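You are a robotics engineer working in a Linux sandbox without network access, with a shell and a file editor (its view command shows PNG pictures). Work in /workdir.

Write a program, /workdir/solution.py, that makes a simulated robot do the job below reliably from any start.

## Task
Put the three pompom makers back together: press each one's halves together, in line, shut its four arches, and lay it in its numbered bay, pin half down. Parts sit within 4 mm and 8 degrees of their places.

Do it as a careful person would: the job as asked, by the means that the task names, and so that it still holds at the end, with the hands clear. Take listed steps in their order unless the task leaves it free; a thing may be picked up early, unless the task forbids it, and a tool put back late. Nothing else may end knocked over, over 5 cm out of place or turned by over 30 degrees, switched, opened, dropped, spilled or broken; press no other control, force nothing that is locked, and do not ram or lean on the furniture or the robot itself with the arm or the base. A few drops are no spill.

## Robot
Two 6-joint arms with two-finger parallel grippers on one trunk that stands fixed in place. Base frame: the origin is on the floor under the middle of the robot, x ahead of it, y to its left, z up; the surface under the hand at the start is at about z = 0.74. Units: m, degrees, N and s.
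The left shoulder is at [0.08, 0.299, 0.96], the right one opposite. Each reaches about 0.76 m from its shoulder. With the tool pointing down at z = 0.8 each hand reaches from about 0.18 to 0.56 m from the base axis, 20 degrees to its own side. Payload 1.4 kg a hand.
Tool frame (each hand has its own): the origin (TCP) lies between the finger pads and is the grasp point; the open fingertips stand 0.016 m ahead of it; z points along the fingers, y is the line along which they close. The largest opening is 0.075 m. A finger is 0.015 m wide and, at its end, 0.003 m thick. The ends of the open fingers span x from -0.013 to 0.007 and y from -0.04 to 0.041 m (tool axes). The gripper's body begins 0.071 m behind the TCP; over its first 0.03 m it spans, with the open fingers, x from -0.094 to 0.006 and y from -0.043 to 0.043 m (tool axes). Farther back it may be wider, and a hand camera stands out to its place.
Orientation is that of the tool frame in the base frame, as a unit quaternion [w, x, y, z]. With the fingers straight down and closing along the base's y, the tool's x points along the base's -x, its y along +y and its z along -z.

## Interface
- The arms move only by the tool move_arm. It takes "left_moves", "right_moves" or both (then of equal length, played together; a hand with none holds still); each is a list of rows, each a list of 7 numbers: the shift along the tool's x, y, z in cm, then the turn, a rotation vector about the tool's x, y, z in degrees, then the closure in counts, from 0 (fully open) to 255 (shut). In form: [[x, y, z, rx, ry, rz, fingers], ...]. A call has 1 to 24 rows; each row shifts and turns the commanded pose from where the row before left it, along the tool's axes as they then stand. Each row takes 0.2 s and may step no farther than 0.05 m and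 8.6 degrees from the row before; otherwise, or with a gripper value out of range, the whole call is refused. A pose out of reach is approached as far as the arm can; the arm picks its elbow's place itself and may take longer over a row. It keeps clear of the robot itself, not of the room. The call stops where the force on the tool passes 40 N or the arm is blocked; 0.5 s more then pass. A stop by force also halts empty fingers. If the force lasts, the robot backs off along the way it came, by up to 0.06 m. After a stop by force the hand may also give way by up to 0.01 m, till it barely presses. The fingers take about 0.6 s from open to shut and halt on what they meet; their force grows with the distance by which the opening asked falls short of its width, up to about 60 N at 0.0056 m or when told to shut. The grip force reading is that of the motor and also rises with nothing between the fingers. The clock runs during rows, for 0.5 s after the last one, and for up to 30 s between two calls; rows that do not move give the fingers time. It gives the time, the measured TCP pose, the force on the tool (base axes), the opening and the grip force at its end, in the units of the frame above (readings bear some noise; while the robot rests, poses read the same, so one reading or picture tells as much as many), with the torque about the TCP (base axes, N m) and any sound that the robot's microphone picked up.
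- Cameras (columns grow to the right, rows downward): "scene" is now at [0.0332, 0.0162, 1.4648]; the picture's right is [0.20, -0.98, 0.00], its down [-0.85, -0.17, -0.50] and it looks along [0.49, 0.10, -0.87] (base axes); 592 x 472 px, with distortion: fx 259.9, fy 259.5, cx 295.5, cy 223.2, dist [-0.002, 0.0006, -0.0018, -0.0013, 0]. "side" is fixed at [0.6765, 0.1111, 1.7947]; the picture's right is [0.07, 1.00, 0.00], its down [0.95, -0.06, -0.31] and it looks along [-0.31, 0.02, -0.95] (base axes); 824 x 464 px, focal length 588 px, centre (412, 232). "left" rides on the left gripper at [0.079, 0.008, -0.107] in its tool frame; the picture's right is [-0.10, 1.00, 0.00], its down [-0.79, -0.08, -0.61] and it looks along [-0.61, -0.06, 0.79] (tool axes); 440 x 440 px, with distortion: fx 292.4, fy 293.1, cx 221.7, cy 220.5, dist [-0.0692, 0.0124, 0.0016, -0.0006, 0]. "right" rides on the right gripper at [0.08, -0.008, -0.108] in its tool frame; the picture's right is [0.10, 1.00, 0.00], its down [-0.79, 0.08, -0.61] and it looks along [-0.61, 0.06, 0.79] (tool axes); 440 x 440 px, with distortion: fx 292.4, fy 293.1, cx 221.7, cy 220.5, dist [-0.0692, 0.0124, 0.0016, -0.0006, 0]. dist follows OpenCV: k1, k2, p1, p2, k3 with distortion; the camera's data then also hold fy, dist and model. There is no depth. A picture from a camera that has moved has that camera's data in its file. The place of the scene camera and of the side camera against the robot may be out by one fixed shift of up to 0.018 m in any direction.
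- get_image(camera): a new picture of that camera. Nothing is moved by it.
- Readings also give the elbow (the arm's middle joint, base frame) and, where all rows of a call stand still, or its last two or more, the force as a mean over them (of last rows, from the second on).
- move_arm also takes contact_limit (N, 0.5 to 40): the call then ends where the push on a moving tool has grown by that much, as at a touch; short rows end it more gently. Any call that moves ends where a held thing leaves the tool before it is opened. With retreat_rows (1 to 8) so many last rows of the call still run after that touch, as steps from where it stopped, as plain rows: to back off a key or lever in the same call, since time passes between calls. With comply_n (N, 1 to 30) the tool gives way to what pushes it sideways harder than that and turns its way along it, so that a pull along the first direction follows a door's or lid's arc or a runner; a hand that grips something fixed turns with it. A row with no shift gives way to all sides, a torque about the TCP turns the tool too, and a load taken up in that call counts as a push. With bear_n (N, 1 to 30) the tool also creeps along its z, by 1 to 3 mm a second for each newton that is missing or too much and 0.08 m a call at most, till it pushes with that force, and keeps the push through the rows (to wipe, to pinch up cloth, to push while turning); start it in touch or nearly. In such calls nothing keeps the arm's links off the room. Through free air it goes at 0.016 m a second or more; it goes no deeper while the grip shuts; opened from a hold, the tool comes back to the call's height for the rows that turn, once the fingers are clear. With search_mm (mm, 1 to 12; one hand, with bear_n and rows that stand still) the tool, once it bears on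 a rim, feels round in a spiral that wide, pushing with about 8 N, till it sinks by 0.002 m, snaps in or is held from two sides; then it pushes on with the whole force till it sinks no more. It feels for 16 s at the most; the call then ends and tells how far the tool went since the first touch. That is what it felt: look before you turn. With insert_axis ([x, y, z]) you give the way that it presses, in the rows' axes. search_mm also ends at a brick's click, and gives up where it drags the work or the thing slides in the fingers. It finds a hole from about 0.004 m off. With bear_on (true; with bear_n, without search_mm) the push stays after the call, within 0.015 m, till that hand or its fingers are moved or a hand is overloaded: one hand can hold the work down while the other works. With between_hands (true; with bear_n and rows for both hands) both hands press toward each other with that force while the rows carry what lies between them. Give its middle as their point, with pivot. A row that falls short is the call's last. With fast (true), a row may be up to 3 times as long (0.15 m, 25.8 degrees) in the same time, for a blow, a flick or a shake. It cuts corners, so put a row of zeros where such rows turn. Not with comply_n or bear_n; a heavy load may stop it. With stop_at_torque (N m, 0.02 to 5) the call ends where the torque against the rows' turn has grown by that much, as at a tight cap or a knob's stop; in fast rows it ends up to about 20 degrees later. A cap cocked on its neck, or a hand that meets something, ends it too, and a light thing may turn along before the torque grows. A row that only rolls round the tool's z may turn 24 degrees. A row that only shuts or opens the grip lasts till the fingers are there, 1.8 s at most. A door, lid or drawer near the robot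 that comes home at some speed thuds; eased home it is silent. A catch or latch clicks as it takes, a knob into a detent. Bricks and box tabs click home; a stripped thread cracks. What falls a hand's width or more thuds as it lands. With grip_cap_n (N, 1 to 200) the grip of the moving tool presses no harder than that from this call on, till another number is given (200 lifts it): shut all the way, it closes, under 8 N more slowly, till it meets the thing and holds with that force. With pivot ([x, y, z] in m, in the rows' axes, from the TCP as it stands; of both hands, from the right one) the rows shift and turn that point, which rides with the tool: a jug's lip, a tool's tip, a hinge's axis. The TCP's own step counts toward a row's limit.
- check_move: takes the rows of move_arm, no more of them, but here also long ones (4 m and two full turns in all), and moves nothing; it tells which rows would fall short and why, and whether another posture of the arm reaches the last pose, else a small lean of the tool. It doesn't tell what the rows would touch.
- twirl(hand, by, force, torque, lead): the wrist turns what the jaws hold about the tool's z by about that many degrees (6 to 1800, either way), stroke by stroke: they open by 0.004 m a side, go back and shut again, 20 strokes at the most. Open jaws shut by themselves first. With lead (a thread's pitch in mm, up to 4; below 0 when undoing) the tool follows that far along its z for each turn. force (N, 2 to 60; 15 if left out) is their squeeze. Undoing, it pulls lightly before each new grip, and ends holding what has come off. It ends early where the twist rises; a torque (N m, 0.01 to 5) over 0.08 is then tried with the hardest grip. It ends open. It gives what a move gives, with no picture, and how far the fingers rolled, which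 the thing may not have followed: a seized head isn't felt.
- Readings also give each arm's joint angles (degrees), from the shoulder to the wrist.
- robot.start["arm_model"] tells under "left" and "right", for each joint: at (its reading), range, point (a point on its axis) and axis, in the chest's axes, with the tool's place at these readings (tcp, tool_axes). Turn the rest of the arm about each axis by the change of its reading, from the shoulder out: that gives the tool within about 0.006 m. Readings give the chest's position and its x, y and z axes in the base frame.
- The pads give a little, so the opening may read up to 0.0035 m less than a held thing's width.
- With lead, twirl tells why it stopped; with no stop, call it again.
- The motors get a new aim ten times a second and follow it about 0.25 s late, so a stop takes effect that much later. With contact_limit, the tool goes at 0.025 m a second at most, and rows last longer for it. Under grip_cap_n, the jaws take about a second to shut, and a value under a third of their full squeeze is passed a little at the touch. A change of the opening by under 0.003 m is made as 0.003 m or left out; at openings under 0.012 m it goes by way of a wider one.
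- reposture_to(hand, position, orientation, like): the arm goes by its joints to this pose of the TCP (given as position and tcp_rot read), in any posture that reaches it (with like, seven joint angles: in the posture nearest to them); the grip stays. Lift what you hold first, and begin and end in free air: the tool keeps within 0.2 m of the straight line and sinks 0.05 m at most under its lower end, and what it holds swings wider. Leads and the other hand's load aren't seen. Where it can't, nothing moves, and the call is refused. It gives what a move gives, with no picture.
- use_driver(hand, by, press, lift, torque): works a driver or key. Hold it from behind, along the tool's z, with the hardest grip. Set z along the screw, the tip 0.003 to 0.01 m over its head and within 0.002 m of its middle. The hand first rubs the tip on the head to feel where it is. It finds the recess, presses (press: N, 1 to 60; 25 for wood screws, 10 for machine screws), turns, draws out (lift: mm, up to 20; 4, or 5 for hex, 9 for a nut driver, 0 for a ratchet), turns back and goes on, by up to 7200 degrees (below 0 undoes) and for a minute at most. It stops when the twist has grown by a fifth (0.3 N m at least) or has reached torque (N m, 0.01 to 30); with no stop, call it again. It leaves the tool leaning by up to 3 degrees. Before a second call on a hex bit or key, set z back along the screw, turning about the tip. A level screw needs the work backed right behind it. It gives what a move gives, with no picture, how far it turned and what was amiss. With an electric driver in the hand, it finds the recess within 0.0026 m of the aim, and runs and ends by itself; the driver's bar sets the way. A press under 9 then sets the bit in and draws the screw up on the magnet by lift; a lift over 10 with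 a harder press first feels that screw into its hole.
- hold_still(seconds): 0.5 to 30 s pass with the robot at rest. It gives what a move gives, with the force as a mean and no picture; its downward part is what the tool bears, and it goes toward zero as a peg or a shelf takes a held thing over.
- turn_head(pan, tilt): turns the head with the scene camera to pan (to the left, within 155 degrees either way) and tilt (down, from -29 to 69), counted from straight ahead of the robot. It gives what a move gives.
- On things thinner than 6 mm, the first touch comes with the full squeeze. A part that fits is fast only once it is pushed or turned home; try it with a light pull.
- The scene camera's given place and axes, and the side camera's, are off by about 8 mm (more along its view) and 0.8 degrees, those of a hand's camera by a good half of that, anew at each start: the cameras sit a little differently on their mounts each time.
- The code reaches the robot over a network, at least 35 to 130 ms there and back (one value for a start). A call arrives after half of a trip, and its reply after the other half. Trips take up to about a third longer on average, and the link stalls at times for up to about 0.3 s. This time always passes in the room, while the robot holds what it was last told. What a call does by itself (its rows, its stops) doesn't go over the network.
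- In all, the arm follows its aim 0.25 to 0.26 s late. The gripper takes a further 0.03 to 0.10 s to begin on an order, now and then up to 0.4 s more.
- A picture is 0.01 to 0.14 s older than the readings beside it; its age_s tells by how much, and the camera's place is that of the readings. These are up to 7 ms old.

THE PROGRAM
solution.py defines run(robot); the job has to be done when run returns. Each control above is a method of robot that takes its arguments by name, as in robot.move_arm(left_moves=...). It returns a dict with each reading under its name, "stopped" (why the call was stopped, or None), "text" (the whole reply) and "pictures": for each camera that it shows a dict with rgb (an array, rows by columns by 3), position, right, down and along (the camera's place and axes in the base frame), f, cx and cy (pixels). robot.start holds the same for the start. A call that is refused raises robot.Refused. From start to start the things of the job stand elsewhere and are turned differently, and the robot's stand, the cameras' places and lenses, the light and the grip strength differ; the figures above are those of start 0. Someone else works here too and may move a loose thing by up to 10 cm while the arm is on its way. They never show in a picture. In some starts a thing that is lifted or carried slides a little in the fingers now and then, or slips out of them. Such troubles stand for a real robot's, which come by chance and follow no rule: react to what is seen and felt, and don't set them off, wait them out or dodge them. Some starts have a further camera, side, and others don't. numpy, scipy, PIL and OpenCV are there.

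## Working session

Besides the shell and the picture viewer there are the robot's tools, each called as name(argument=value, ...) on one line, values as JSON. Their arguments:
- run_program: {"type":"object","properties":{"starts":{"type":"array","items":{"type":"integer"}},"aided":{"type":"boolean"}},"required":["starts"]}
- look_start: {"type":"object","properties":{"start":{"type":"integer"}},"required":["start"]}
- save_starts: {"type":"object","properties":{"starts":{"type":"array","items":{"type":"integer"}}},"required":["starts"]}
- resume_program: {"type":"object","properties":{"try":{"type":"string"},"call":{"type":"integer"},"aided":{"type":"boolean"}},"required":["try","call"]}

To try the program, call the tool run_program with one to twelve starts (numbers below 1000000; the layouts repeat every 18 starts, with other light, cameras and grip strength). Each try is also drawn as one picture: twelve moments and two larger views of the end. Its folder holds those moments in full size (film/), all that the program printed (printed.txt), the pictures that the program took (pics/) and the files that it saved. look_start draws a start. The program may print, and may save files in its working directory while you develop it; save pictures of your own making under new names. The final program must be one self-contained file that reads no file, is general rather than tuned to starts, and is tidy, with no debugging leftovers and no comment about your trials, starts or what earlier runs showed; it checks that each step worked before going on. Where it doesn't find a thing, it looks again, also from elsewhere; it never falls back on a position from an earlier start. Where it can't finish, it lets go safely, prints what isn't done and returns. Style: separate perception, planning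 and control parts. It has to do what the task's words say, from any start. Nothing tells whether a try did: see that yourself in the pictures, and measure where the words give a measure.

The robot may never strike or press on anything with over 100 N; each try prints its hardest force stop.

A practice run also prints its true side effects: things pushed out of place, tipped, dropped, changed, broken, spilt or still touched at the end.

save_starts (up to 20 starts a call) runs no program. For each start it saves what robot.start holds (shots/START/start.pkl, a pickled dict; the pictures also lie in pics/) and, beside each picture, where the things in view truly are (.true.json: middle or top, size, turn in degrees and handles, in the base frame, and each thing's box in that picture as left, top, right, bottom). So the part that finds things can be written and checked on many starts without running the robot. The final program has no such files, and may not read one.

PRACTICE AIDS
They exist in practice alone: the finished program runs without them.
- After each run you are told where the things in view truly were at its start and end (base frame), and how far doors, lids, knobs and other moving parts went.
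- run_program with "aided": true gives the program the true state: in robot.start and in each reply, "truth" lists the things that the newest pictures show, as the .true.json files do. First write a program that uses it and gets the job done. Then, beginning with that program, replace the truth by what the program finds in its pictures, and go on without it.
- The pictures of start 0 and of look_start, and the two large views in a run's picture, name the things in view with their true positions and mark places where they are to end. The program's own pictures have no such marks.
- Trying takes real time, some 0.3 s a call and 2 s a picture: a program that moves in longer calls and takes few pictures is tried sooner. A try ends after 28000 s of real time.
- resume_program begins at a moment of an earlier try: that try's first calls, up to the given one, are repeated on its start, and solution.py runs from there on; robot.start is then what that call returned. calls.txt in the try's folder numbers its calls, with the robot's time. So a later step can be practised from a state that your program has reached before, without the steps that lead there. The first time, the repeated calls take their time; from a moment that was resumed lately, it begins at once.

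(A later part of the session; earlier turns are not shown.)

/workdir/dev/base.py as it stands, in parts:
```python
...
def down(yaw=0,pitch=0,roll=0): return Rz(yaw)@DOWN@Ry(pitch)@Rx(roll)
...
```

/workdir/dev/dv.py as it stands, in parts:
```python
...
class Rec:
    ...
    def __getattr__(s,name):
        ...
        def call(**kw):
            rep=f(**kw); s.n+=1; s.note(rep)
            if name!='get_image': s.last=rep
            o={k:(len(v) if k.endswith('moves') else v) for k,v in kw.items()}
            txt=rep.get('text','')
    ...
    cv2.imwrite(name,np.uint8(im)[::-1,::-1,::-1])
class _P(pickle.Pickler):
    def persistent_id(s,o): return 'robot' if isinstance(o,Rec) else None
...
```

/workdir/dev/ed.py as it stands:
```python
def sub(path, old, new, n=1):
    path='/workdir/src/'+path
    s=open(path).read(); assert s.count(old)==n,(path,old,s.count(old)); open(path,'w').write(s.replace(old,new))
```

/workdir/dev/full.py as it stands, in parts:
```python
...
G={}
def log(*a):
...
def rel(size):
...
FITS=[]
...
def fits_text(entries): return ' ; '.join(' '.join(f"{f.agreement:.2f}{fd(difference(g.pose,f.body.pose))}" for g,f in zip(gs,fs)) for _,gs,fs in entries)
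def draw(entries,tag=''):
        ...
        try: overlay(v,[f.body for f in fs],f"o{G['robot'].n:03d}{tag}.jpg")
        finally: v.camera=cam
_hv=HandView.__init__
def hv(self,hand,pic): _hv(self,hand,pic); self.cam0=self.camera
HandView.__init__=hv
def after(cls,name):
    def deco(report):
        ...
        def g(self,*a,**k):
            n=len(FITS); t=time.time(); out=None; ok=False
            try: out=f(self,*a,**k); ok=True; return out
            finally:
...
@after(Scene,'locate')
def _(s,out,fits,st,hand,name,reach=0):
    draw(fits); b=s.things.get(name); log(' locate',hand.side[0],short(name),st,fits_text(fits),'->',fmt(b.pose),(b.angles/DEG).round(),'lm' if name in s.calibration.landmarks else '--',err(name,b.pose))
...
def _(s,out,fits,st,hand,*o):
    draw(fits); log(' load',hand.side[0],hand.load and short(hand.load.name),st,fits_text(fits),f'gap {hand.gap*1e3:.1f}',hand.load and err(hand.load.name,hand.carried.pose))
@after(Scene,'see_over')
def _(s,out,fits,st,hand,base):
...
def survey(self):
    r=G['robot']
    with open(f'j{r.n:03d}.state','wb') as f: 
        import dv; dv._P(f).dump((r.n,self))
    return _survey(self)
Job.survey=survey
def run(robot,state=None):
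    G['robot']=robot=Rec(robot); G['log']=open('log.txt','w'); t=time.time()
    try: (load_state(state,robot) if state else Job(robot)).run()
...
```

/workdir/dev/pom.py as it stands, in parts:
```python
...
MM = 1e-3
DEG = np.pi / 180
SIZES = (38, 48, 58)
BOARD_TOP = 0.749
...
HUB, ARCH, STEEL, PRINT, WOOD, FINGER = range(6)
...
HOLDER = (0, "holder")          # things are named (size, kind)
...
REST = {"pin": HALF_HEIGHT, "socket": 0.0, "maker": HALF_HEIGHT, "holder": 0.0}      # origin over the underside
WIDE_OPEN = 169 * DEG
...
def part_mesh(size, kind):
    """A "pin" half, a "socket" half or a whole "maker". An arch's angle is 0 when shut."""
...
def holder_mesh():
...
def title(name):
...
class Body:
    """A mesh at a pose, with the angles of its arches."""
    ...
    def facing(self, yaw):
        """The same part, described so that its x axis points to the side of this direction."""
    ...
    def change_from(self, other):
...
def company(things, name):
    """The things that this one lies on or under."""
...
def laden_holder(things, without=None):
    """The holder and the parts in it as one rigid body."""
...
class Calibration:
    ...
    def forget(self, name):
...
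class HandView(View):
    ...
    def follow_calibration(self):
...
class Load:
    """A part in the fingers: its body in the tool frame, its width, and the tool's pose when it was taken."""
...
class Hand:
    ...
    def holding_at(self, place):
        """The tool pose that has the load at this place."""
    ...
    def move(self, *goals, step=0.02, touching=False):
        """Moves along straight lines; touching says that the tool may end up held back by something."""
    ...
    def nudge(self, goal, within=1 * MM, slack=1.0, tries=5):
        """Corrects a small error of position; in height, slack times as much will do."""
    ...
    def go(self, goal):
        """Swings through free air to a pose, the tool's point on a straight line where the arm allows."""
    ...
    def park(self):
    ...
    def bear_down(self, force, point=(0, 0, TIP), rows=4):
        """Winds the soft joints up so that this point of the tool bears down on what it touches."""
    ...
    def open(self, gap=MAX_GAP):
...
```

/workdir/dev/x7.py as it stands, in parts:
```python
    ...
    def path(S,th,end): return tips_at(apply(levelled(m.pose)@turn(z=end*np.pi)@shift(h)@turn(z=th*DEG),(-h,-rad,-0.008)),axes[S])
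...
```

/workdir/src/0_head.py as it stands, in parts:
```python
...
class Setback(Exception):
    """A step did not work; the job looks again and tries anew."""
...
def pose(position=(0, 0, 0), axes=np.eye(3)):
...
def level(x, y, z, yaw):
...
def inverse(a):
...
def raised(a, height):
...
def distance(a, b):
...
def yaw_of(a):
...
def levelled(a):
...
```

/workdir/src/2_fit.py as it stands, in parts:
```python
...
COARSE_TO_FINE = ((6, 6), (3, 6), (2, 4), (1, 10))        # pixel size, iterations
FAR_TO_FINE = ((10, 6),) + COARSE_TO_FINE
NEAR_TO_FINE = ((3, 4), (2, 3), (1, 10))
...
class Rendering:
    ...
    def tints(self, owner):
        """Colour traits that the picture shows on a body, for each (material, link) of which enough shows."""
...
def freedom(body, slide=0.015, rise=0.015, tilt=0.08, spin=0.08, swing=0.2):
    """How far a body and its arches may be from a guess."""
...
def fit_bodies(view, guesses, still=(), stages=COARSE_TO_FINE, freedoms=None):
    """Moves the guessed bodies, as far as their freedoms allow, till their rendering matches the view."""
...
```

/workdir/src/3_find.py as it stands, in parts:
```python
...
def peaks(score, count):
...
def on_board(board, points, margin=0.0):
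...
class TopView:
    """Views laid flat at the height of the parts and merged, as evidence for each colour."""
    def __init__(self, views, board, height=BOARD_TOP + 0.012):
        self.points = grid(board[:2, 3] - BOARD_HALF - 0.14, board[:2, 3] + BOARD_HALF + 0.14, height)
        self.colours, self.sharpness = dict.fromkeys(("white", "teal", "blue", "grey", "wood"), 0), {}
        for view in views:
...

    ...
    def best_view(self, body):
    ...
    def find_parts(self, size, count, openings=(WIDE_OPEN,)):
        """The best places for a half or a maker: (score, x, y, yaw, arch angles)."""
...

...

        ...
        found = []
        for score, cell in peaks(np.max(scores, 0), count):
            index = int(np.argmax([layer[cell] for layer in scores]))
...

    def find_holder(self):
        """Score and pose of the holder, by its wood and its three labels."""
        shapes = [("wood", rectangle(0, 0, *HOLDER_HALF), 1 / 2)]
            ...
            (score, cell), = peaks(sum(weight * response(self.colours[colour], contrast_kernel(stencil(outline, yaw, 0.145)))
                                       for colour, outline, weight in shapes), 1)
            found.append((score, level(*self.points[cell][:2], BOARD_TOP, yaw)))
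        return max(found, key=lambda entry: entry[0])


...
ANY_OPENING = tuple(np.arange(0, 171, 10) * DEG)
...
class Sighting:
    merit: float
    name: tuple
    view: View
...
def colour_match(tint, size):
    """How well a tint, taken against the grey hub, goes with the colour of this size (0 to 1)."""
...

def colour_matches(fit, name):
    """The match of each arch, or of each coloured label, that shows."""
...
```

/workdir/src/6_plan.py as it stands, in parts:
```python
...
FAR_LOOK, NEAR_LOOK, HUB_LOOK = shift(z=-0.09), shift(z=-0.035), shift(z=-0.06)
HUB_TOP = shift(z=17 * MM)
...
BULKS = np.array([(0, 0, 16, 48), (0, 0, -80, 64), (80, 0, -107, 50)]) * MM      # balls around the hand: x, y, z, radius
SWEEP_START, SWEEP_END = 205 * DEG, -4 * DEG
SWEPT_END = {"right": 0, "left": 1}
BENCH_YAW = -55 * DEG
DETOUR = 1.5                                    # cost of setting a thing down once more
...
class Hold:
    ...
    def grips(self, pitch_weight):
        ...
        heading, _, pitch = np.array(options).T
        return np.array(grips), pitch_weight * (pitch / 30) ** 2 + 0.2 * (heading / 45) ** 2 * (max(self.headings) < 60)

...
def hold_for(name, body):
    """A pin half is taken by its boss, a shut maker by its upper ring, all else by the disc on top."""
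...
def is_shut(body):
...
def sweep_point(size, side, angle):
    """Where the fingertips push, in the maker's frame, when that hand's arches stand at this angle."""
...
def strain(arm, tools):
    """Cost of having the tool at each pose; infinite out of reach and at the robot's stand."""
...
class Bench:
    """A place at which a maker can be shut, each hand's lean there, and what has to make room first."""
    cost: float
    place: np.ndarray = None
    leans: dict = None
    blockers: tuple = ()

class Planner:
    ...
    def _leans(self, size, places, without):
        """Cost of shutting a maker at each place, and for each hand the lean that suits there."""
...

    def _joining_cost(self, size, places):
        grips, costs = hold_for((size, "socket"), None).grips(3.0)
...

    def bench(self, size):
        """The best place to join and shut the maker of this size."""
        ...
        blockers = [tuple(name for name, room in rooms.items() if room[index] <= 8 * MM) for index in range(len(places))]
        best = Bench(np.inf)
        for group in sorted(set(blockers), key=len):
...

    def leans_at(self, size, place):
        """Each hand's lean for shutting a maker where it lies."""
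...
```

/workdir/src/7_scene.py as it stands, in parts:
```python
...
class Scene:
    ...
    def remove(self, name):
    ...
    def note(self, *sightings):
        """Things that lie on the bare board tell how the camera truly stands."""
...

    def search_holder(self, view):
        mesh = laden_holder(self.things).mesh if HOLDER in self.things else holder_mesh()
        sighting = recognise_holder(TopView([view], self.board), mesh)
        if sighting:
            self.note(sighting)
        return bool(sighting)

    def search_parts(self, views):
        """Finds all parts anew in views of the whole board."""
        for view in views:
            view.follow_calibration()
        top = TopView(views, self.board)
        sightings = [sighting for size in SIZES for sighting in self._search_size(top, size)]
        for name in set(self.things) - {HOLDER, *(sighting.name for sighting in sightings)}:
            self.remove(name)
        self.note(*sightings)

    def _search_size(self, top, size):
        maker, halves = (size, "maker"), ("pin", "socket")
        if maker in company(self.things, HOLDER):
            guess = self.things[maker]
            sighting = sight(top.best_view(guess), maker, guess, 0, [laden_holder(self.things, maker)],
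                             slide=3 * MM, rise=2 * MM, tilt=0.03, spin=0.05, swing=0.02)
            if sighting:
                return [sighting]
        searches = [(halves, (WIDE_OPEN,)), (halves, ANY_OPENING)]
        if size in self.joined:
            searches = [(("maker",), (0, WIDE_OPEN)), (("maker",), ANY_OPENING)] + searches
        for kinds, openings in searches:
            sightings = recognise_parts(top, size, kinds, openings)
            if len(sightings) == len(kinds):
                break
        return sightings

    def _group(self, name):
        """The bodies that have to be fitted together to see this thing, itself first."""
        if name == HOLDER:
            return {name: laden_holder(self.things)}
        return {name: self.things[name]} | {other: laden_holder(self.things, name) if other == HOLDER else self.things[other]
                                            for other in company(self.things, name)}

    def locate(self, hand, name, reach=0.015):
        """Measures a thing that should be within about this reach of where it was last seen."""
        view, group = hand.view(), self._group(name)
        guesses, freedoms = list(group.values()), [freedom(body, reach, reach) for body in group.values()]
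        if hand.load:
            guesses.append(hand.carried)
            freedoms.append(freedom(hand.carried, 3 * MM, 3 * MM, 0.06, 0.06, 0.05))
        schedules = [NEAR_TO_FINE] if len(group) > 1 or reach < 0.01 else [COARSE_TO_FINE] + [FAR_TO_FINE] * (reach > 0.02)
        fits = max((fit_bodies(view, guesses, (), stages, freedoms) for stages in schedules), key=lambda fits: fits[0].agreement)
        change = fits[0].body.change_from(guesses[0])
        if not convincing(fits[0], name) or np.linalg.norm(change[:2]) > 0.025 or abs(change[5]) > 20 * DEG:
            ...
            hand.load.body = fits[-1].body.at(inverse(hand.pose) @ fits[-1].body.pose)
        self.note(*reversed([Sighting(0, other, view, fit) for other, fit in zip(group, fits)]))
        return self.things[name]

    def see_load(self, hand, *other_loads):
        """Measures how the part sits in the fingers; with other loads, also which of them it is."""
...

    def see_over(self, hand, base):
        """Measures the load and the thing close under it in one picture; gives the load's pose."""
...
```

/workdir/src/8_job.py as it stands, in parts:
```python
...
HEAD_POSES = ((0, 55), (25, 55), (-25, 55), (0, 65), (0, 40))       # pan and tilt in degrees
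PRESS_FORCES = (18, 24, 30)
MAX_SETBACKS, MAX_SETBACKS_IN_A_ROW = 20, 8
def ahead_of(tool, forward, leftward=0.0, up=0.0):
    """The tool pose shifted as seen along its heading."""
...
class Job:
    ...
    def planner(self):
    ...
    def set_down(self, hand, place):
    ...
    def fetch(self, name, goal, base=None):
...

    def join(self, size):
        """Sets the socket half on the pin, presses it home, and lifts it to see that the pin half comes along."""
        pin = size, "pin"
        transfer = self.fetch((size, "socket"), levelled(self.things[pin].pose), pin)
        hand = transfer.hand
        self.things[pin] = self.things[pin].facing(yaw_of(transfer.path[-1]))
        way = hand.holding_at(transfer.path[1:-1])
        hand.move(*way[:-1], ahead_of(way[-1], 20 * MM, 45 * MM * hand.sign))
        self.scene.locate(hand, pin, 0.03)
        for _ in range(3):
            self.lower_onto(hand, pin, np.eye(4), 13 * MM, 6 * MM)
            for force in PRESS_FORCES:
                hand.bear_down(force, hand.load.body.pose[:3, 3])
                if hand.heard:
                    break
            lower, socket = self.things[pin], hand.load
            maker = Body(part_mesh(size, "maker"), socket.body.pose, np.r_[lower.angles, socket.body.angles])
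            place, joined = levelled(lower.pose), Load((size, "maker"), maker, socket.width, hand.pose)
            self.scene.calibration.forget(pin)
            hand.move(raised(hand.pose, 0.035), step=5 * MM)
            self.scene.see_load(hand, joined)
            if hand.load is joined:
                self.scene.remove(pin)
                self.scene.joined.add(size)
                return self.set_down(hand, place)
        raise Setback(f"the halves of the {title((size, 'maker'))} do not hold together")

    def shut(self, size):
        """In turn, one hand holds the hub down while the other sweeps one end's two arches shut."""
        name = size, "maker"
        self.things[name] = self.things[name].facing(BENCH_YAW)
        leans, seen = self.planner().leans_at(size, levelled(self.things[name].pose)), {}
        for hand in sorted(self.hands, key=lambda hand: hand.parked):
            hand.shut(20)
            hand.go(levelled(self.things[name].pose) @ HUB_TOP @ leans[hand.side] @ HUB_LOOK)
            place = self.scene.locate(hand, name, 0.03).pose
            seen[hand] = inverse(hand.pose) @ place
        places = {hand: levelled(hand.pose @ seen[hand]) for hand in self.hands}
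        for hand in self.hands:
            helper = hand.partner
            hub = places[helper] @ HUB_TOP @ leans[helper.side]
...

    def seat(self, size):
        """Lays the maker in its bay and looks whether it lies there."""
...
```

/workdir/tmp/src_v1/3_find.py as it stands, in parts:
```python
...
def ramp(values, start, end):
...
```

View /workdir/tmp/m.jpg

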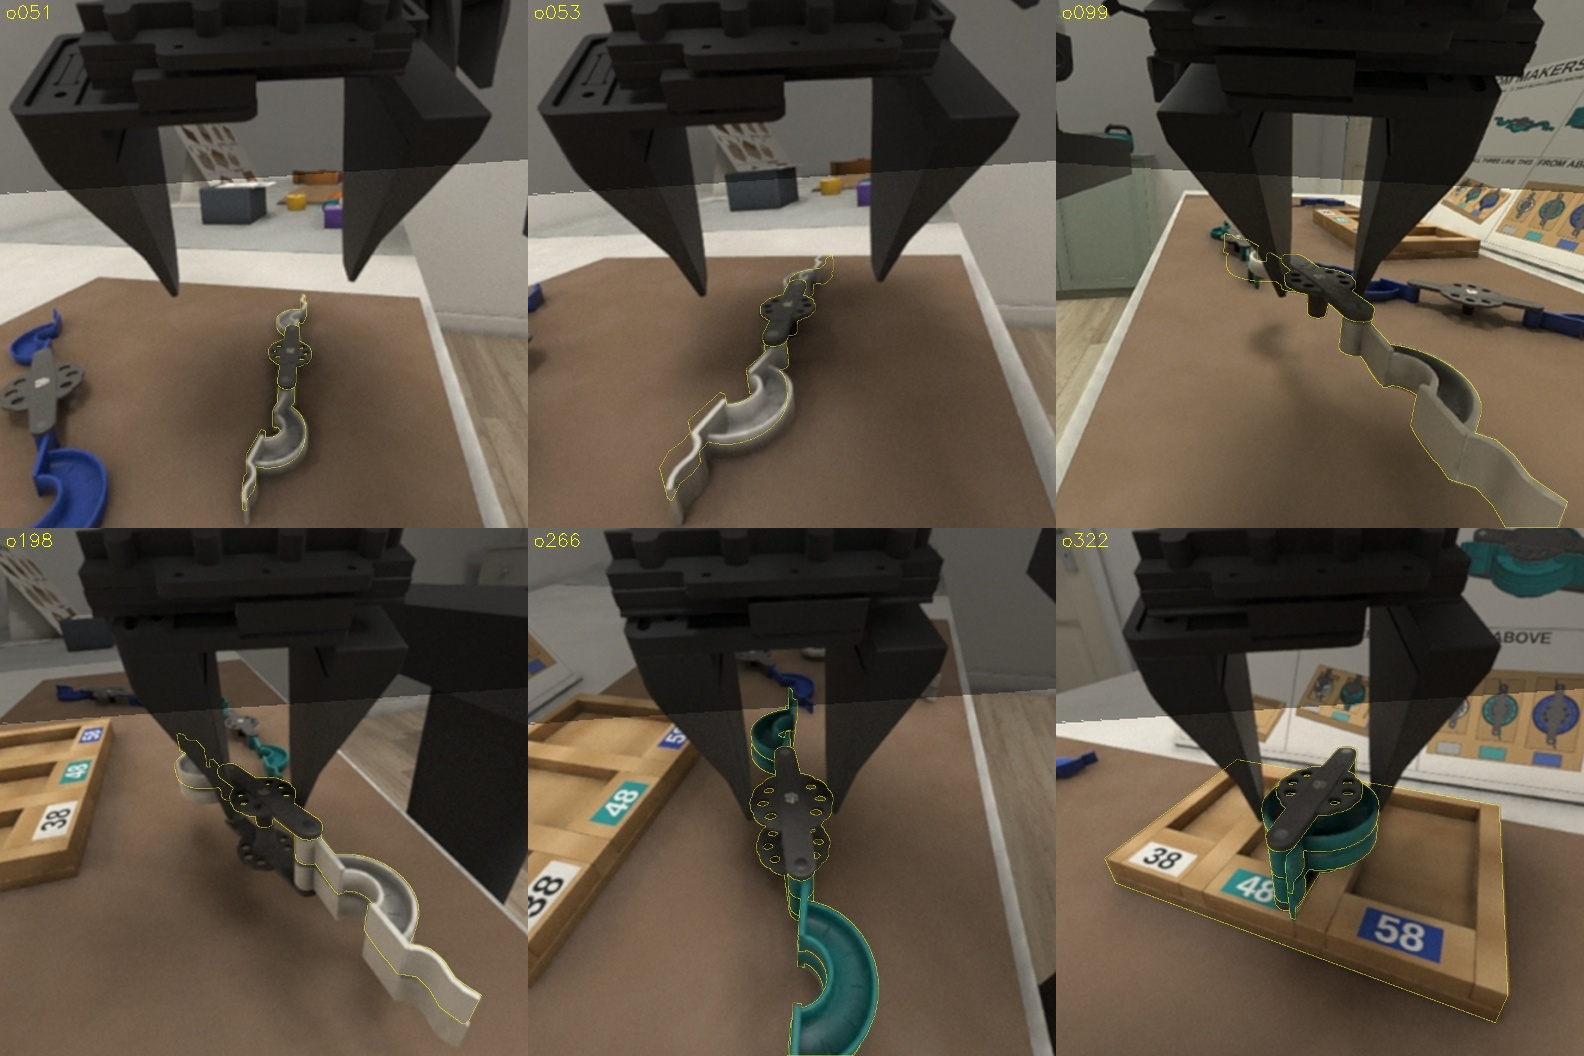

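```bash
cd /workdir/runs/020_start0 && ls pics | head -8; ls pics | wc -l; du -sh . pics; df -h /workdir | tail -1; cat pics/$(ls pics | grep json | sed -n 6p) | head -c 900; echo; sed -n 1,30p calls_full.txt | cut -c1-200; ls *.state; python -c "
import pickle;s=pickle.load(open('/workdir/shots/0/start.pkl','rb'));print({k:(v if k not in('pictures','arm_model','text') else '..') for k,v in s.items()})"
```

```text
000_left.json
000_left.png
000_right.json
000_right.png
000_scene.json
000_scene.png
000_side.json
000_side.png
180
50M	.
/dev/vda        252G  2.0G   80G   3% /
{"position": [0.1595, -0.4217, 1.0565], "right": [0.4794, 0.8776, -0.0076], "down": [0.701, -0.3777, 0.605], "along": [0.5281, -0.2953, -0.7962], "f": 292.4, "cx": 221.7, "cy": 220.5, "fy": 293.1, "dist": [-0.0692, 0.0124, 0.0016, -0.0006, 0], "model": "radial", "age_s": 0.032}
#1 move_arm {'left_moves': 13} stopped=None
   clock: 3.2
left_position: [0.229, 0.4599, 0.95]
left_tcp_rot: [-0.003, -0.293, 0.956, 0.001]
left_contact_force: [-2.6, -2.6, -1.4]
left_torque: [-0.03, 0.03, 0.04]
left_finger_gap: 0.0749
left_grip_force: 0.0
left_joint angles: [-41.8, 1.6, 0.0, 109.9, 68.8, 90.2, -7.7]
left_elbow: [0.08, 0.318, 1.2241]
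right_position: [0.27, -0.0269, 0.9686]
right_tcp_rot: [-0.004, -0.003, 1.0, 0.004]
right_contact_force: [0.0, -0.4, 0.2]
right_torque: [0.01, 0.0, 0.0]
right_finger_gap: 0.0749
right_grip_force: 0.0
right_joint angles: [46.8, 22.4, 0.0, 80.3, 77.2, 89.3, 46.4]
right_elbow: [0.143, -0.212, 1.2038]
left joints allow a turn about the tool's z of: [110.0, -130.0]
chest position: [0.0001, 0.0001, 0.9602]
chest axes: [[1.0, 0.0, 0.0], [0.0, 1.0, 0.0], [0.0, 0.0, 1.0]]
head pan, tilt: [11.6, 60.0]
#2 get_image {'camera': 'left'} stopped=None
   
#3 move_arm {'right_moves': 24} stopped=None
   clock: 9.0
left_position: [0.2291, 0.4602, 0.95]
left_tcp_rot: [-0.002, -0.293, 0.956, 0.001]
left_contact_force: [-1.1, -0.5, 0.3]
left_torque: [-0.02, 0.03, 0.01]
j007.state
j020.state
j057.state
j109.state
j122.state
j138.state
j211.state
j332.state
{'stopped': None, 'text': '..', 'clock': 0.0, 'left_position': [0.2698, 0.2886, 1.0301], 'left_tcp_rot': [0.003, 0.0, 1.0, -0.002], 'left_contact_force': [0.5, 0.2, -0.7], 'left_torque': [0.01, -0.01, 0.01], 'left_finger_gap': 0.0749, 'left_grip_force': 0.0, 'left_joint angles': [2.5, -3.2, 0.0, 96.2, 86.7, 89.8, 2.5], 'left_elbow': [0.0649, 0.3, 1.2241], 'right_position': [0.27, -0.0268, 0.9686], 'right_tcp_rot': [-0.004, -0.003, 1.0, 0.004], 'right_contact_force': [-0.4, -0.6, 0.7], 'right_torque': [-0.01, 0.03, -0.01], 'right_finger_gap': 0.0749, 'right_grip_force': 0.0, 'right_joint angles': [46.8, 22.4, 0.0, 80.3, 77.2, 89.3, 46.4], 'right_elbow': [0.143, -0.212, 1.2038], 'chest position': [0.0001, 0.0001, 0.9602], 'chest axes': [[1.0, 0.0004, 0.0], [-0.0004, 1.0, 0.0], [0.0, 0.0, 1.0]], 'head pan, tilt': [11.6, 60.0], 'pictures': '..', 'arm_model': '..'}
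```

```bash
cd /workdir/dev && python - <<'EOF'
from ed import sub
s=open('/workdir/src/3_find.py').read()
a=s.index('def colour_matches(')
s=s[:a]+'''def arch_colour_match(fit, size):
    """The mean match of the arches that show."""
    arches = [tint for (material, _), tint in fit.tints.items() if material == ARCH and (HUB, 0) in fit.tints]
    return np.mean([colour_match(tint - fit.tints[HUB, 0], size) for tint in arches] or 0)


def convincing(fit, name):
    if name == HOLDER:
        return fit.agreement > 0.45
    return fit.agreement > 0.62 and arch_colour_match(fit, name[0]) > 0.35


def sight(top, name, guess, still=(), **limits):
    """A sighting of the named thing close to a guess, or None."""
    view = top.best_view(guess)
    stages = FAR_TO_FINE if name == HOLDER or distance(view.camera, guess.pose) < 0.3 else NEAR_TO_FINE
    try:
        fit, = fit_bodies(view, [guess], still, stages, [freedom(guess, **limits)])
    except Setback:
        return None
    sunk = abs(fit.body.change_from(guess)[2]) > 1.2 * limits["rise"] + 2 * MM
    return Sighting(name, view, fit) if convincing(fit, name) and not sunk else None


def best_of(sightings):
    return max(filter(None, sightings), key=lambda sighting: sighting.fit.agreement, default=None)


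def recognise_parts(top, size, kinds, openings, taken):
    """At each likely place that is not taken, the kind of part that fits best."""
    for score, x, y, yaw, angles in top.find_parts(size, 6, openings):
        guesses = {kind: Body(part_mesh(size, kind), level(x, y, BOARD_TOP + REST[kind], yaw), angles * (1 + (kind == "maker")))
                   for kind in kinds}
        if score > 0.14 and all(np.hypot(x - place[0, 3], y - place[1, 3]) > 0.03 for place in taken):
            yield best_of(sight(top, (size, kind), guess, slide=0.01, rise=0.008, tilt=0.05, swing=0.08) for kind, guess in guesses.items())
'''
open('/workdir/src/3_find.py','w').write(s)
sub('3_find.py','''    merit: float
''','')
sub('3_find.py','''        self.colours, self.sharpness = dict''','''        self.off_limits = ~on_board(board, self.points, np.array([-0.035, -0.1]))
        self.colours, self.sharpness = dict''')
sub('3_find.py','peaks(np.max(scores, 0), count)','peaks(np.max(scores, 0) - self.off_limits, count)')
sub('3_find.py','''                                       for colour, outline, weight in shapes), 1)
            found.append((score, level(*self.points[cell][:2], BOARD_TOP, yaw)))
        return max(found, key=lambda entry: entry[0])''','''                                       for colour, outline, weight in shapes) - self.off_limits, 1)
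            found.append((score, level(*self.points[cell][:2], BOARD_TOP, yaw)))
        return max(found, key=lambda entry: entry[0])[1]''')
sub('3_find.py','"""Score and pose of the holder, by its wood and its three labels."""','"""The likeliest pose of the holder, by its wood and its three labels."""')

s=open('/workdir/src/7_scene.py').read()
a=s.index('    def search_holder('); b=s.index('    def _group(')
s=s[:a]+'''    def search_holder(self, view):
        top, known = TopView([view], self.board), [laden_holder(self.things)] if HOLDER in self.things else []
        guesses = known + [Body(known[0].mesh if known else holder_mesh(), top.find_holder())]
        sighting = best_of(sight(top, HOLDER, guess, slide=0.03, rise=0.03) for guess in guesses)
        if sighting and sighting.fit.agreement > 0.6:
            self.note(sighting)
            return True
        return False

    def search_parts(self, views):
        """Finds all parts anew in views of the whole board, the most striking colours first."""
        taken = []
        for size in reversed(SIZES):
            for view in views:
                view.follow_calibration()
            found = self._search_size(TopView(views, self.board), size, taken)
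            for kind in {"pin", "socket", "maker"} - set(found):
                self.remove((size, kind))
            self.note(*found.values())
            taken += [sighting.fit.body.pose for sighting in found.values()]
            if "maker" not in found and len(found) == 2:
                self.joined.discard(size)
            elif "maker" in found and size not in self.joined:
                self.split(size)

    def _search_size(self, top, size, taken):
        """A maker or its two halves: where they were, or else wherever they show."""
        def complete(least):
            return any(all(kind in found and found[kind].fit.agreement > least for kind in kinds) for kinds in (("maker",), halves))

        halves, found = ("pin", "socket"), {}
        expected = ("maker",) if size in self.joined else halves
        for name in {(size, kind) for kind in expected} & set(self.things):
            if HOLDER in company(self.things, name):
                sighting = sight(top, name, self.things[name], [laden_holder(self.things, name)],
                                 slide=3 * MM, rise=2 * MM, tilt=0.03, spin=0.05, swing=0.02)
                if sighting:
                    return {name[1]: sighting}
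            elif sighting := sight(top, name, self.things[name], slide=0.01, rise=0.008, tilt=0.05, swing=0.05):
                found[name[1]] = sighting
        for kinds, openings, least in ((expected, (0, WIDE_OPEN), 0.82), (expected, ANY_OPENING, 0.75), (("maker", *halves), ANY_OPENING, 0)):
            if not complete(least):
                for sighting in filter(None, recognise_parts(top, size, kinds, openings, taken)):
                    rivals = [kind for kind, other in found.items()
                              if kind == sighting.name[1] or distance(other.fit.body.pose, sighting.fit.body.pose) < 0.025]
                    if best_of([*map(found.get, rivals), sighting]) is sighting:
                        found = {kind: other for kind, other in found.items() if kind not in rivals} | {sighting.name[1]: sighting}
                    if complete(0.82):
                        break
        if all(kind in found for kind in halves):
            return {kind: found[kind] for kind in halves}
        return {"maker": found["maker"]} if "maker" in found else found

    def split(self, size):
        """Counts a maker as two halves that only lie on each other."""
        maker = self.remove((size, "maker"))
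        self.joined.discard(size)
        for kind, angles in zip(("pin", "socket"), maker.angles.reshape(2, 2)):
            self.things[size, kind] = Body(part_mesh(size, kind), maker.pose, angles)

'''+s[b:]
s=s.replace('Sighting(0, other, view, fit)','Sighting(other, view, fit)')
a=s.index('    def see_load('); b=s.index('    def see_over(')
s=s[:a]+'''    def see_load(self, hand):
        """Measures how the part sits in the fingers."""
        view, freedoms = hand.view(), [freedom(hand.carried, 5 * MM, 5 * MM, 0.12, 0.12, 0.05)]
        fit, = best_fits(view, [hand.carried], freedoms, (NEAR_TO_FINE, COARSE_TO_FINE))
        if not convincing(fit, hand.load.name):
            raise Setback(f"the {title(hand.load.name)} is not in the fingers as it should be")
        hand.load.body = fit.body.at(inverse(hand.pose) @ fit.body.pose)

    def still_lies(self, hand, name):
        """Whether a part has stayed on the board under the lifted load."""
        guess = self.things[name]
        try:
            fit, = fit_bodies(hand.view(), [guess], [hand.carried], NEAR_TO_FINE, [freedom(guess, 4 * MM, 1.5 * MM, 0.01, 0.03, 0.03)])
        except Setback:
            return False
        return convincing(fit, name) and fit.body.change_from(guess)[2] < 6 * MM

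'''+s[b:]
open('/workdir/src/7_scene.py','w').write(s)
sub('7_scene.py','''        guesses, freedoms = list(group.values()), [freedom(body, reach, reach) for body in group.values()]
''','''        guesses, freedoms = list(group.values()), [freedom(body, reach, reach, swing=swing) for body in group.values()]
''')
sub('7_scene.py','def locate(self, hand, name, reach=0.015):','def locate(self, hand, name, reach=0.015, swing=0.05):')
sub('7_scene.py','''        schedules = [NEAR_TO_FINE] if len(group) > 1 or reach < 0.01 else [COARSE_TO_FINE] + [FAR_TO_FINE] * (reach > 0.02)
        fits = max((fit_bodies(view, guesses, (), stages, freedoms) for stages in schedules), key=lambda fits: fits[0].agreement)
''','''        fits = best_fits(view, guesses, freedoms, [NEAR_TO_FINE] + [COARSE_TO_FINE, FAR_TO_FINE] * (len(group) == 1))
''')
open('/workdir/src/2_fit.py','a').write('''

def best_fits(view, guesses, freedoms, schedules):
    """Tries one schedule of pixel sizes after another till the first body fits well."""
    tried = []
    for stages in schedules:
        tried.append(fit_bodies(view, guesses, (), stages, freedoms))
        if tried[-1][0].agreement > 0.85:
            break
    return max(tried, key=lambda fits: fits[0].agreement)
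''')

s=open('/workdir/src/8_job.py').read()
a=s.index('    def join(self'); b=s.index('    def seat(self')
s=s[:a]+'''    def join(self, size):
        """Sets the socket half on the pin, presses it home, and lifts it to see that the pin half comes along."""
        pin, socket = (size, "pin"), (size, "socket")
        stacked = socket in company(self.things, pin)
        transfer = self.fetch(socket, levelled(self.things[pin].pose), pin)
        hand = transfer.hand
        self.things[pin] = self.things[pin].facing(yaw_of(transfer.path[-1]))
        hand.move(*hand.holding_at(transfer.path[1:-2]))
        presses = 0
        while not (presses or stacked) or self.scene.still_lies(hand, pin):
            if presses == 3:
                raise Setback(f"the halves of the {title((size, 'maker'))} do not hold together")
            hand.move(ahead_of(hand.holding_at(transfer.path[-2]), 20 * MM, 45 * MM * hand.sign))
            self.scene.locate(hand, pin, 0.03)
            self.lower_onto(hand, pin, np.eye(4), 13 * MM, 6 * MM)
            self.scene.calibration.forget(pin)
            for force in PRESS_FORCES:
                hand.bear_down(force, hand.load.body.pose[:3, 3])
                if "snap" in hand.heard:
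                    break
            hand.move(raised(hand.pose, 0.035), step=5 * MM)
            presses += 1
        lower, upper = self.scene.remove(pin), hand.load.body
        maker = Body(part_mesh(size, "maker"), upper.pose, np.r_[lower.angles, upper.angles])
        hand.load = Load((size, "maker"), maker, hand.load.width, hand.holding_at(levelled(lower.pose)))
        self.scene.joined.add(size)
        self.scene.see_load(hand)
        self.set_down(hand, levelled(lower.pose))

    def shut(self, size):
        """Sweeps both ends shut, and once more, a little farther, where an arch still stands open."""
        name = size, "maker"
        self.things[name] = self.things[name].facing(BENCH_YAW)
        leans, sweepers = self.planner().leans_at(size, levelled(self.things[name].pose)), self.hands
        for last_angle in SWEEP_END * np.array([1, 1.75, 2.5]):
            places = self.stand_by(name, leans)
            for hand in sweepers:
                self.sweep(hand, size, places, leans, last_angle)
            self.scene.calibration.forget(name)
            self.things[name] = Body(part_mesh(size, "maker"), places[hand], np.zeros(4))
            hand.partner.park()
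            gaps = self.scene.locate(hand, name, swing=0.2).angles.reshape(2, 2).max(0)
            sweepers = [hand for hand in self.hands if gaps[SWEPT_END[hand.side]] > 8 * DEG]
            if not sweepers:
                break
        if not is_shut(self.things[name]):
            raise Setback(f"the arches of the {title(name)} are not shut")
        self.swept.add(size)

    def stand_by(self, name, leans):
        """Brings both hands, fingers shut, over a maker; gives its place as each hand sees it."""
        seen = {}
        for hand in sorted(self.hands, key=lambda hand: hand.parked):
            hand.shut(20)
            hand.go(levelled(self.things[name].pose) @ HUB_TOP @ leans[hand.side] @ HUB_LOOK)
            place = self.scene.locate(hand, name, 0.03).pose
            seen[hand] = inverse(hand.pose) @ place
        return {hand: levelled(hand.pose @ seen[hand]) for hand in self.hands}

    @staticmethod
    def sweep(hand, size, places, leans, last_angle):
        """The hand pushes the two arches of its end round their hinge, while its partner holds the hub down."""
        def at(angle):
            return places[hand] @ sweep_point(size, hand.side, angle) @ leans[hand.side]

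        helper, start = hand.partner, hand.pose
        hub = places[helper] @ HUB_TOP @ leans[helper.side]
        helper.move(raised(hub, 15 * MM), step=0.015)
        helper.nudge(raised(hub, 15 * MM), slack=2)
        helper.move(raised(hub, -2 * MM), step=3 * MM, touching=True)
        helper.bear_down(10)
        hand.move(raised(at(SWEEP_START), 0.04))
        hand.move(at(SWEEP_START), step=0.01)
        hand.move(*map(at, np.linspace(SWEEP_START, 20 * DEG, 20)[1:]), step=0.015)
        hand.move(*map(at, np.linspace(20 * DEG, last_angle, 7)[1:]), touching=True)
        hand.move(at(25 * DEG), raised(at(25 * DEG), 0.04), start, step=0.01)
        helper.move(raised(hub, 20 * MM), hub @ HUB_LOOK, step=0.015)

'''+s[b:]
open('/workdir/src/8_job.py','w').write(s)
sub('8_job.py','PRESS_FORCES = (18, 24, 30)','PRESS_FORCES = (24, 29, 34)')
sub('6_plan.py','205 * DEG, -4 * DEG','205 * DEG, -8 * DEG')
sub('6_plan.py','''        return np.array(grips), pitch_weight * (pitch / 30) ** 2 + 0.2 * (heading / 45) ** 2 * (max(self.headings) < 60)''',
'''        grazing = 3 * ramp(pitch, 20, 45) ** 2
        return np.array(grips), pitch_weight * (pitch / 30) ** 2 + grazing + 0.2 * (heading / 45) ** 2 * (max(self.headings) < 60)''')
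s=open('/workdir/src/6_plan.py').read()
a=s.index('        best = Bench(np.inf)'); b=s.index('    def leans_at(')
s=s[:a]+'''        benches = []
        for group in sorted(set(blockers), key=len):
            limit = min((bench.cost for bench in benches), default=np.inf) + DETOUR
            own = np.flatnonzero([others == group for others in blockers] & (cost < limit))
            if len(own):
                total = cost[own] + self._leans(size, places[own], [lower, (size, "socket"), *group])[0]
                benches += [Bench(total[index], places[own[index]], group) for index in np.argsort(total)[:40]]
        best = Bench(np.inf)
        for bench in sorted(benches, key=lambda bench: bench.cost)[:30]:
            if bench.cost < best.cost and not joined:
                bench.cost += self._joining_cost(size, bench.place)
            best = min(best, bench, key=lambda bench: bench.cost)
        return best

'''+s[b:]
a=s.index('    def _joining_cost('); b=s.index('    def bench(')
s=s[:a]+'''    def _joining_cost(self, size, place):
        """Cost of bringing the socket half onto a pin half here, directly or with a change of grip."""
        socket = size, "socket"
        grips, costs = hold_for(socket, None).grips(3.0)
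        regripped = DETOUR + min((strain(hand.arm, place @ grips) + costs).min() for hand in self.hands)
        return min(regripped, self.transfer(socket, self.things[socket].pose, place, (size, "pin")).cost)

'''+s[b:]
s=s.replace('''"""A place at which a maker can be shut, each hand's lean there, and what has to make room first."""''','"""A place at which a maker can be joined and shut, and what has to make room first."""').replace('''    leans: dict = None
''','')
open('/workdir/src/6_plan.py','w').write(s)
EOF
python - <<'EOF'
s=open('/workdir/dev/dv.py').read()
a=s.index('class _P('); b=s.index('COL={')
s=s[:a]+'''MESHES={id(part_mesh(z,k)):(z,k) for z in SIZES for k in ('pin','socket','maker')}; MESHES[id(holder_mesh())]=HOLDER
def _img(a,scale): return np.float32(a)/scale
class _P(pickle.Pickler):
    def persistent_id(s,o): return 'robot' if isinstance(o,Rec) else MESHES.get(id(o))
    def reducer_override(s,o):
        if isinstance(o,np.ndarray) and o.dtype==np.float32 and o.size>100000: return _img,(np.uint8(o+0.5),1)
        return NotImplemented
def dumps(o):
    import io; f=io.BytesIO(); _P(f).dump(o); return f.getvalue()
def loads(b,rec):
    import io
    class U(pickle.Unpickler):
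        def persistent_load(s,i): return rec if i=='robot' else holder_mesh() if i==HOLDER else part_mesh(*i)
    return U(io.BytesIO(b)).load()
def load_state(path,rec):
    n,state=loads(open(path,'rb').read(),rec); rec.n=n
    return state
'''+s[b:]
s=s.replace("if name!='get_image': s.last=rep","if name!='get_image': s.last=rep\n            else: s.picture=rep")
open('/workdir/dev/dv.py','w').write(s)
s=open('/workdir/dev/full.py').read()
s=s.replace('''            n=len(FITS); t=time.time(); out=None; ok=False
''','''            n=len(FITS); t=time.time(); out=None; ok=False; r=G['robot']; n0=r.n
            case=dumps((self,a,k)) if cls is Scene and name!='see_board' and G.get('save') else None
''').replace('''            finally:
                try: report''','''            finally:
                if case: pickle.dump(dict(name=name,case=case,picture=r.picture if r.n>n0 else None,truth=r.truth),open(f'c{r.n:03d}_{name}.pkl','wb'))
                try: report''')
s=s.replace("def _(s,out,fits,st,hand,name,reach=0):","def _(s,out,fits,st,hand,name,reach=0,swing=0):")
s=s.replace("@after(Scene,'see_over')","@after(Scene,'still_lies')\ndef _(s,out,fits,st,hand,name): draw(fits); log(' lies',out,st,fits_text(fits),rel(name[0]))\n@after(Scene,'see_over')")
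s=s.replace('''    with open(f'j{r.n:03d}.state','wb') as f: 
        import dv; dv._P(f).dump((r.n,self))
''','''    open(f'j{r.n:03d}.state','wb').write(dumps((r.n,self)))
''').replace("G['log']=open('log.txt','w');","G['log']=open('log.txt','w'); G['save']=True;")
open('/workdir/dev/full.py','w').write(s)
EOF
cd .. && python dev/build.py && export OMP_NUM_THREADS=1 && (python dev/dry.py 0 18 2 > tmp/d0.txt & python dev/dry.py 1 18 2 > tmp/d1.txt; wait; sort -n tmp/d0.txt tmp/d1.txt)
```

```text
0 9s | 38@(0.37,0.05,-70)3.2 [48 sR0:0.0] pL0:0.2 sR0:0.0 mL10:0.3 | 48@(0.36,0.07,-70)1.8 pL0:0.2 sR0:0.1 mL20:0.7 | 58@(0.40,-0.18,-55)1.9 pL28:1.2 sR0:0.0 mR28:1.2
1 11s | 38@(0.36,-0.00,-55)1.7 pL0:0.2 sR0:0.0 mL28:1.1 | 48@(0.36,-0.03,-70)1.9 pL0:0.2 sR0:0.2 mR20:0.7 | 58@(0.35,-0.00,-70)2.1 pL0:0.2 sR0:0.2 mR20:0.7
2 13s | 38@(0.35,0.12,-70)3.4 [58 pL0:0.1] pL0:0.2 sR0:0.1 mL20:0.5 | 48@(0.36,0.17,-70)2.2 pL0:0.2 sL0:0.2 mL28:1.5 | 58@(0.34,0.15,-70)2.9 pL0:0.0 sR0:0.5 mR20:0.8
3 17s | 38@(0.44,0.05,-70)2.4 pL0:0.1 sR10:0.7 mL35:2.2 | 48@(0.44,0.02,-55)1.9 pL28:1.2 sR0:0.1 mL40:5.0 | 58@(0.44,-0.01,-70)1.8 pL0:0.1 sR0:0.1 mR45:4.9
4 11s | 38@(0.39,-0.18,-70)2.8 pR20:0.4 sR0:0.2 mR28:1.1 | 48@(0.36,-0.00,-70)3.3 [48 sR0:0.2] pL0:0.1 sR0:0.2 mR20:0.7 | 58@(0.35,-0.00,-70)2.1 pL0:0.0 sR0:0.2 mR20:0.7
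5 13s | 38@(0.32,0.04,-70)2.1 pL0:0.0 sR0:0.1 mL10:0.3 | 48@(0.31,0.04,-70)3.3 pL0:0.1 sR0:0.2 mL-10:0.6 | 58@(0.36,-0.23,-70)4.1 [58 sR0:0.2] pL35:2.2 sR0:0.2 mR20:0.7
6 9s | 38@(0.37,0.07,-55)1.7 pL0:0.1 sR0:0.1 mL28:1.1 | 48@(0.36,-0.03,-70)1.8 pL0:0.0 sR0:0.1 mR20:0.7 | 58@(0.34,-0.00,-70)2.1 pL0:0.0 sR0:0.2 mR20:0.7
7 11s | 38@(0.37,0.07,-55)1.7 pL0:0.2 sR0:0.1 mL28:1.1 | 48@(0.36,-0.00,-70)1.9 pL0:0.0 sR0:0.2 mR20:0.7 | 58@(0.35,-0.00,-70)2.1 pL0:0.1 sR0:0.2 mR20:0.7
8 19s | 48@(0.42,-0.21,-70)2.7 pL35:2.5 sR0:0.0 mR35:2.2 | 38@(0.42,-0.11,-55)3.1 pL-20:0.4 sR20:1.3 mR40:4.0 | 58@(0.44,-0.03,-70)3.1 pL10:0.5 sR20:1.5 mR28:2.0
9 8s | 48@(0.36,-0.06,-70)1.7 pL0:0.2 sR0:0.0 mR20:0.7 | 38@(0.36,-0.00,-70)1.8 pL0:0.2 sR0:0.2 mL20:0.8 | 58@(0.36,-0.11,-70)2.1 pL0:0.0 sR0:0.2 mR20:0.7
10 9s | 38@(0.39,-0.15,-55)2.0 pL28:1.1 sR0:0.1 mL28:1.1 | 48@(0.37,0.15,-55)2.4 pL0:0.2 sL0:0.2 mL28:1.4 | 58@(0.36,-0.11,-70)2.1 pL0:0.1 sR0:0.2 mR20:0.7
11 8s | 38@(0.40,-0.03,-55)1.8 pL0:0.1 sR0:0.3 mR28:1.1 | 48@(0.39,-0.03,-55)1.5 pL0:0.2 sR0:0.0 mR28:1.3 | 58@(0.39,-0.08,-55)1.7 pL0:0.2 sR0:0.1 mR20:0.7
12 16s | 38@(0.44,-0.01,-70)1.9 pL0:0.1 sR0:0.2 mL35:2.3 | 48@(0.44,-0.01,-70)1.9 pL20:0.5 sR0:0.2 mR45:5.8 | 58@(0.44,-0.01,-70)3.2 pL0:0.1 sR20:1.8 mR40:3.5
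13 9s | 38@(0.39,0.10,-70)2.0 pL0:0.1 sR0:0.2 mL35:2.3 | 48@(0.37,-0.11,-70)1.9 pL0:0.1 sR0:0.0 mR28:1.3 | 58@(0.39,-0.03,-55)1.6 pL0:0.2 sR0:0.1 mR20:0.9
14 15s | 38@(0.45,-0.01,-70)1.7 pL0:0.2 sR0:0.0 mL35:2.3 | 48@(0.44,-0.01,-70)3.2 pL20:0.5 sR20:1.6 mR45:5.8 | 58@(0.44,-0.01,-70)3.2 pL0:0.2 sR20:1.6 mR40:3.5
15 16s | 38@(0.45,-0.00,-70)2.2 pL0:0.1 sR10:0.5 mL40:3.4 | 48@(0.44,-0.00,-70)1.9 pL-10:0.2 sR0:0.2 mR40:4.0 | 58@(0.44,-0.03,-70)2.2 pL0:0.2 sR10:0.5 mR35:2.4
16 8s | 38@(0.35,0.10,-85)2.7 pL0:0.2 sR0:0.3 mL10:0.4 | 58@(0.34,0.15,-70)2.6 pL0:0.2 sR0:0.5 mL28:1.1 | 48@(0.36,0.17,-70)2.2 pL0:0.2 sL0:0.2 mL20:0.7
17 17s | 48@(0.42,-0.18,-70)2.5 pL35:2.2 sR0:0.0 mR35:2.2 | 38@(0.45,-0.03,-70)1.9 pR0:0.1 sR0:0.2 mR40:4.2 | 58@(0.44,-0.03,-70)2.0 pL10:0.3 sR0:0.3 mR28:2.0
```

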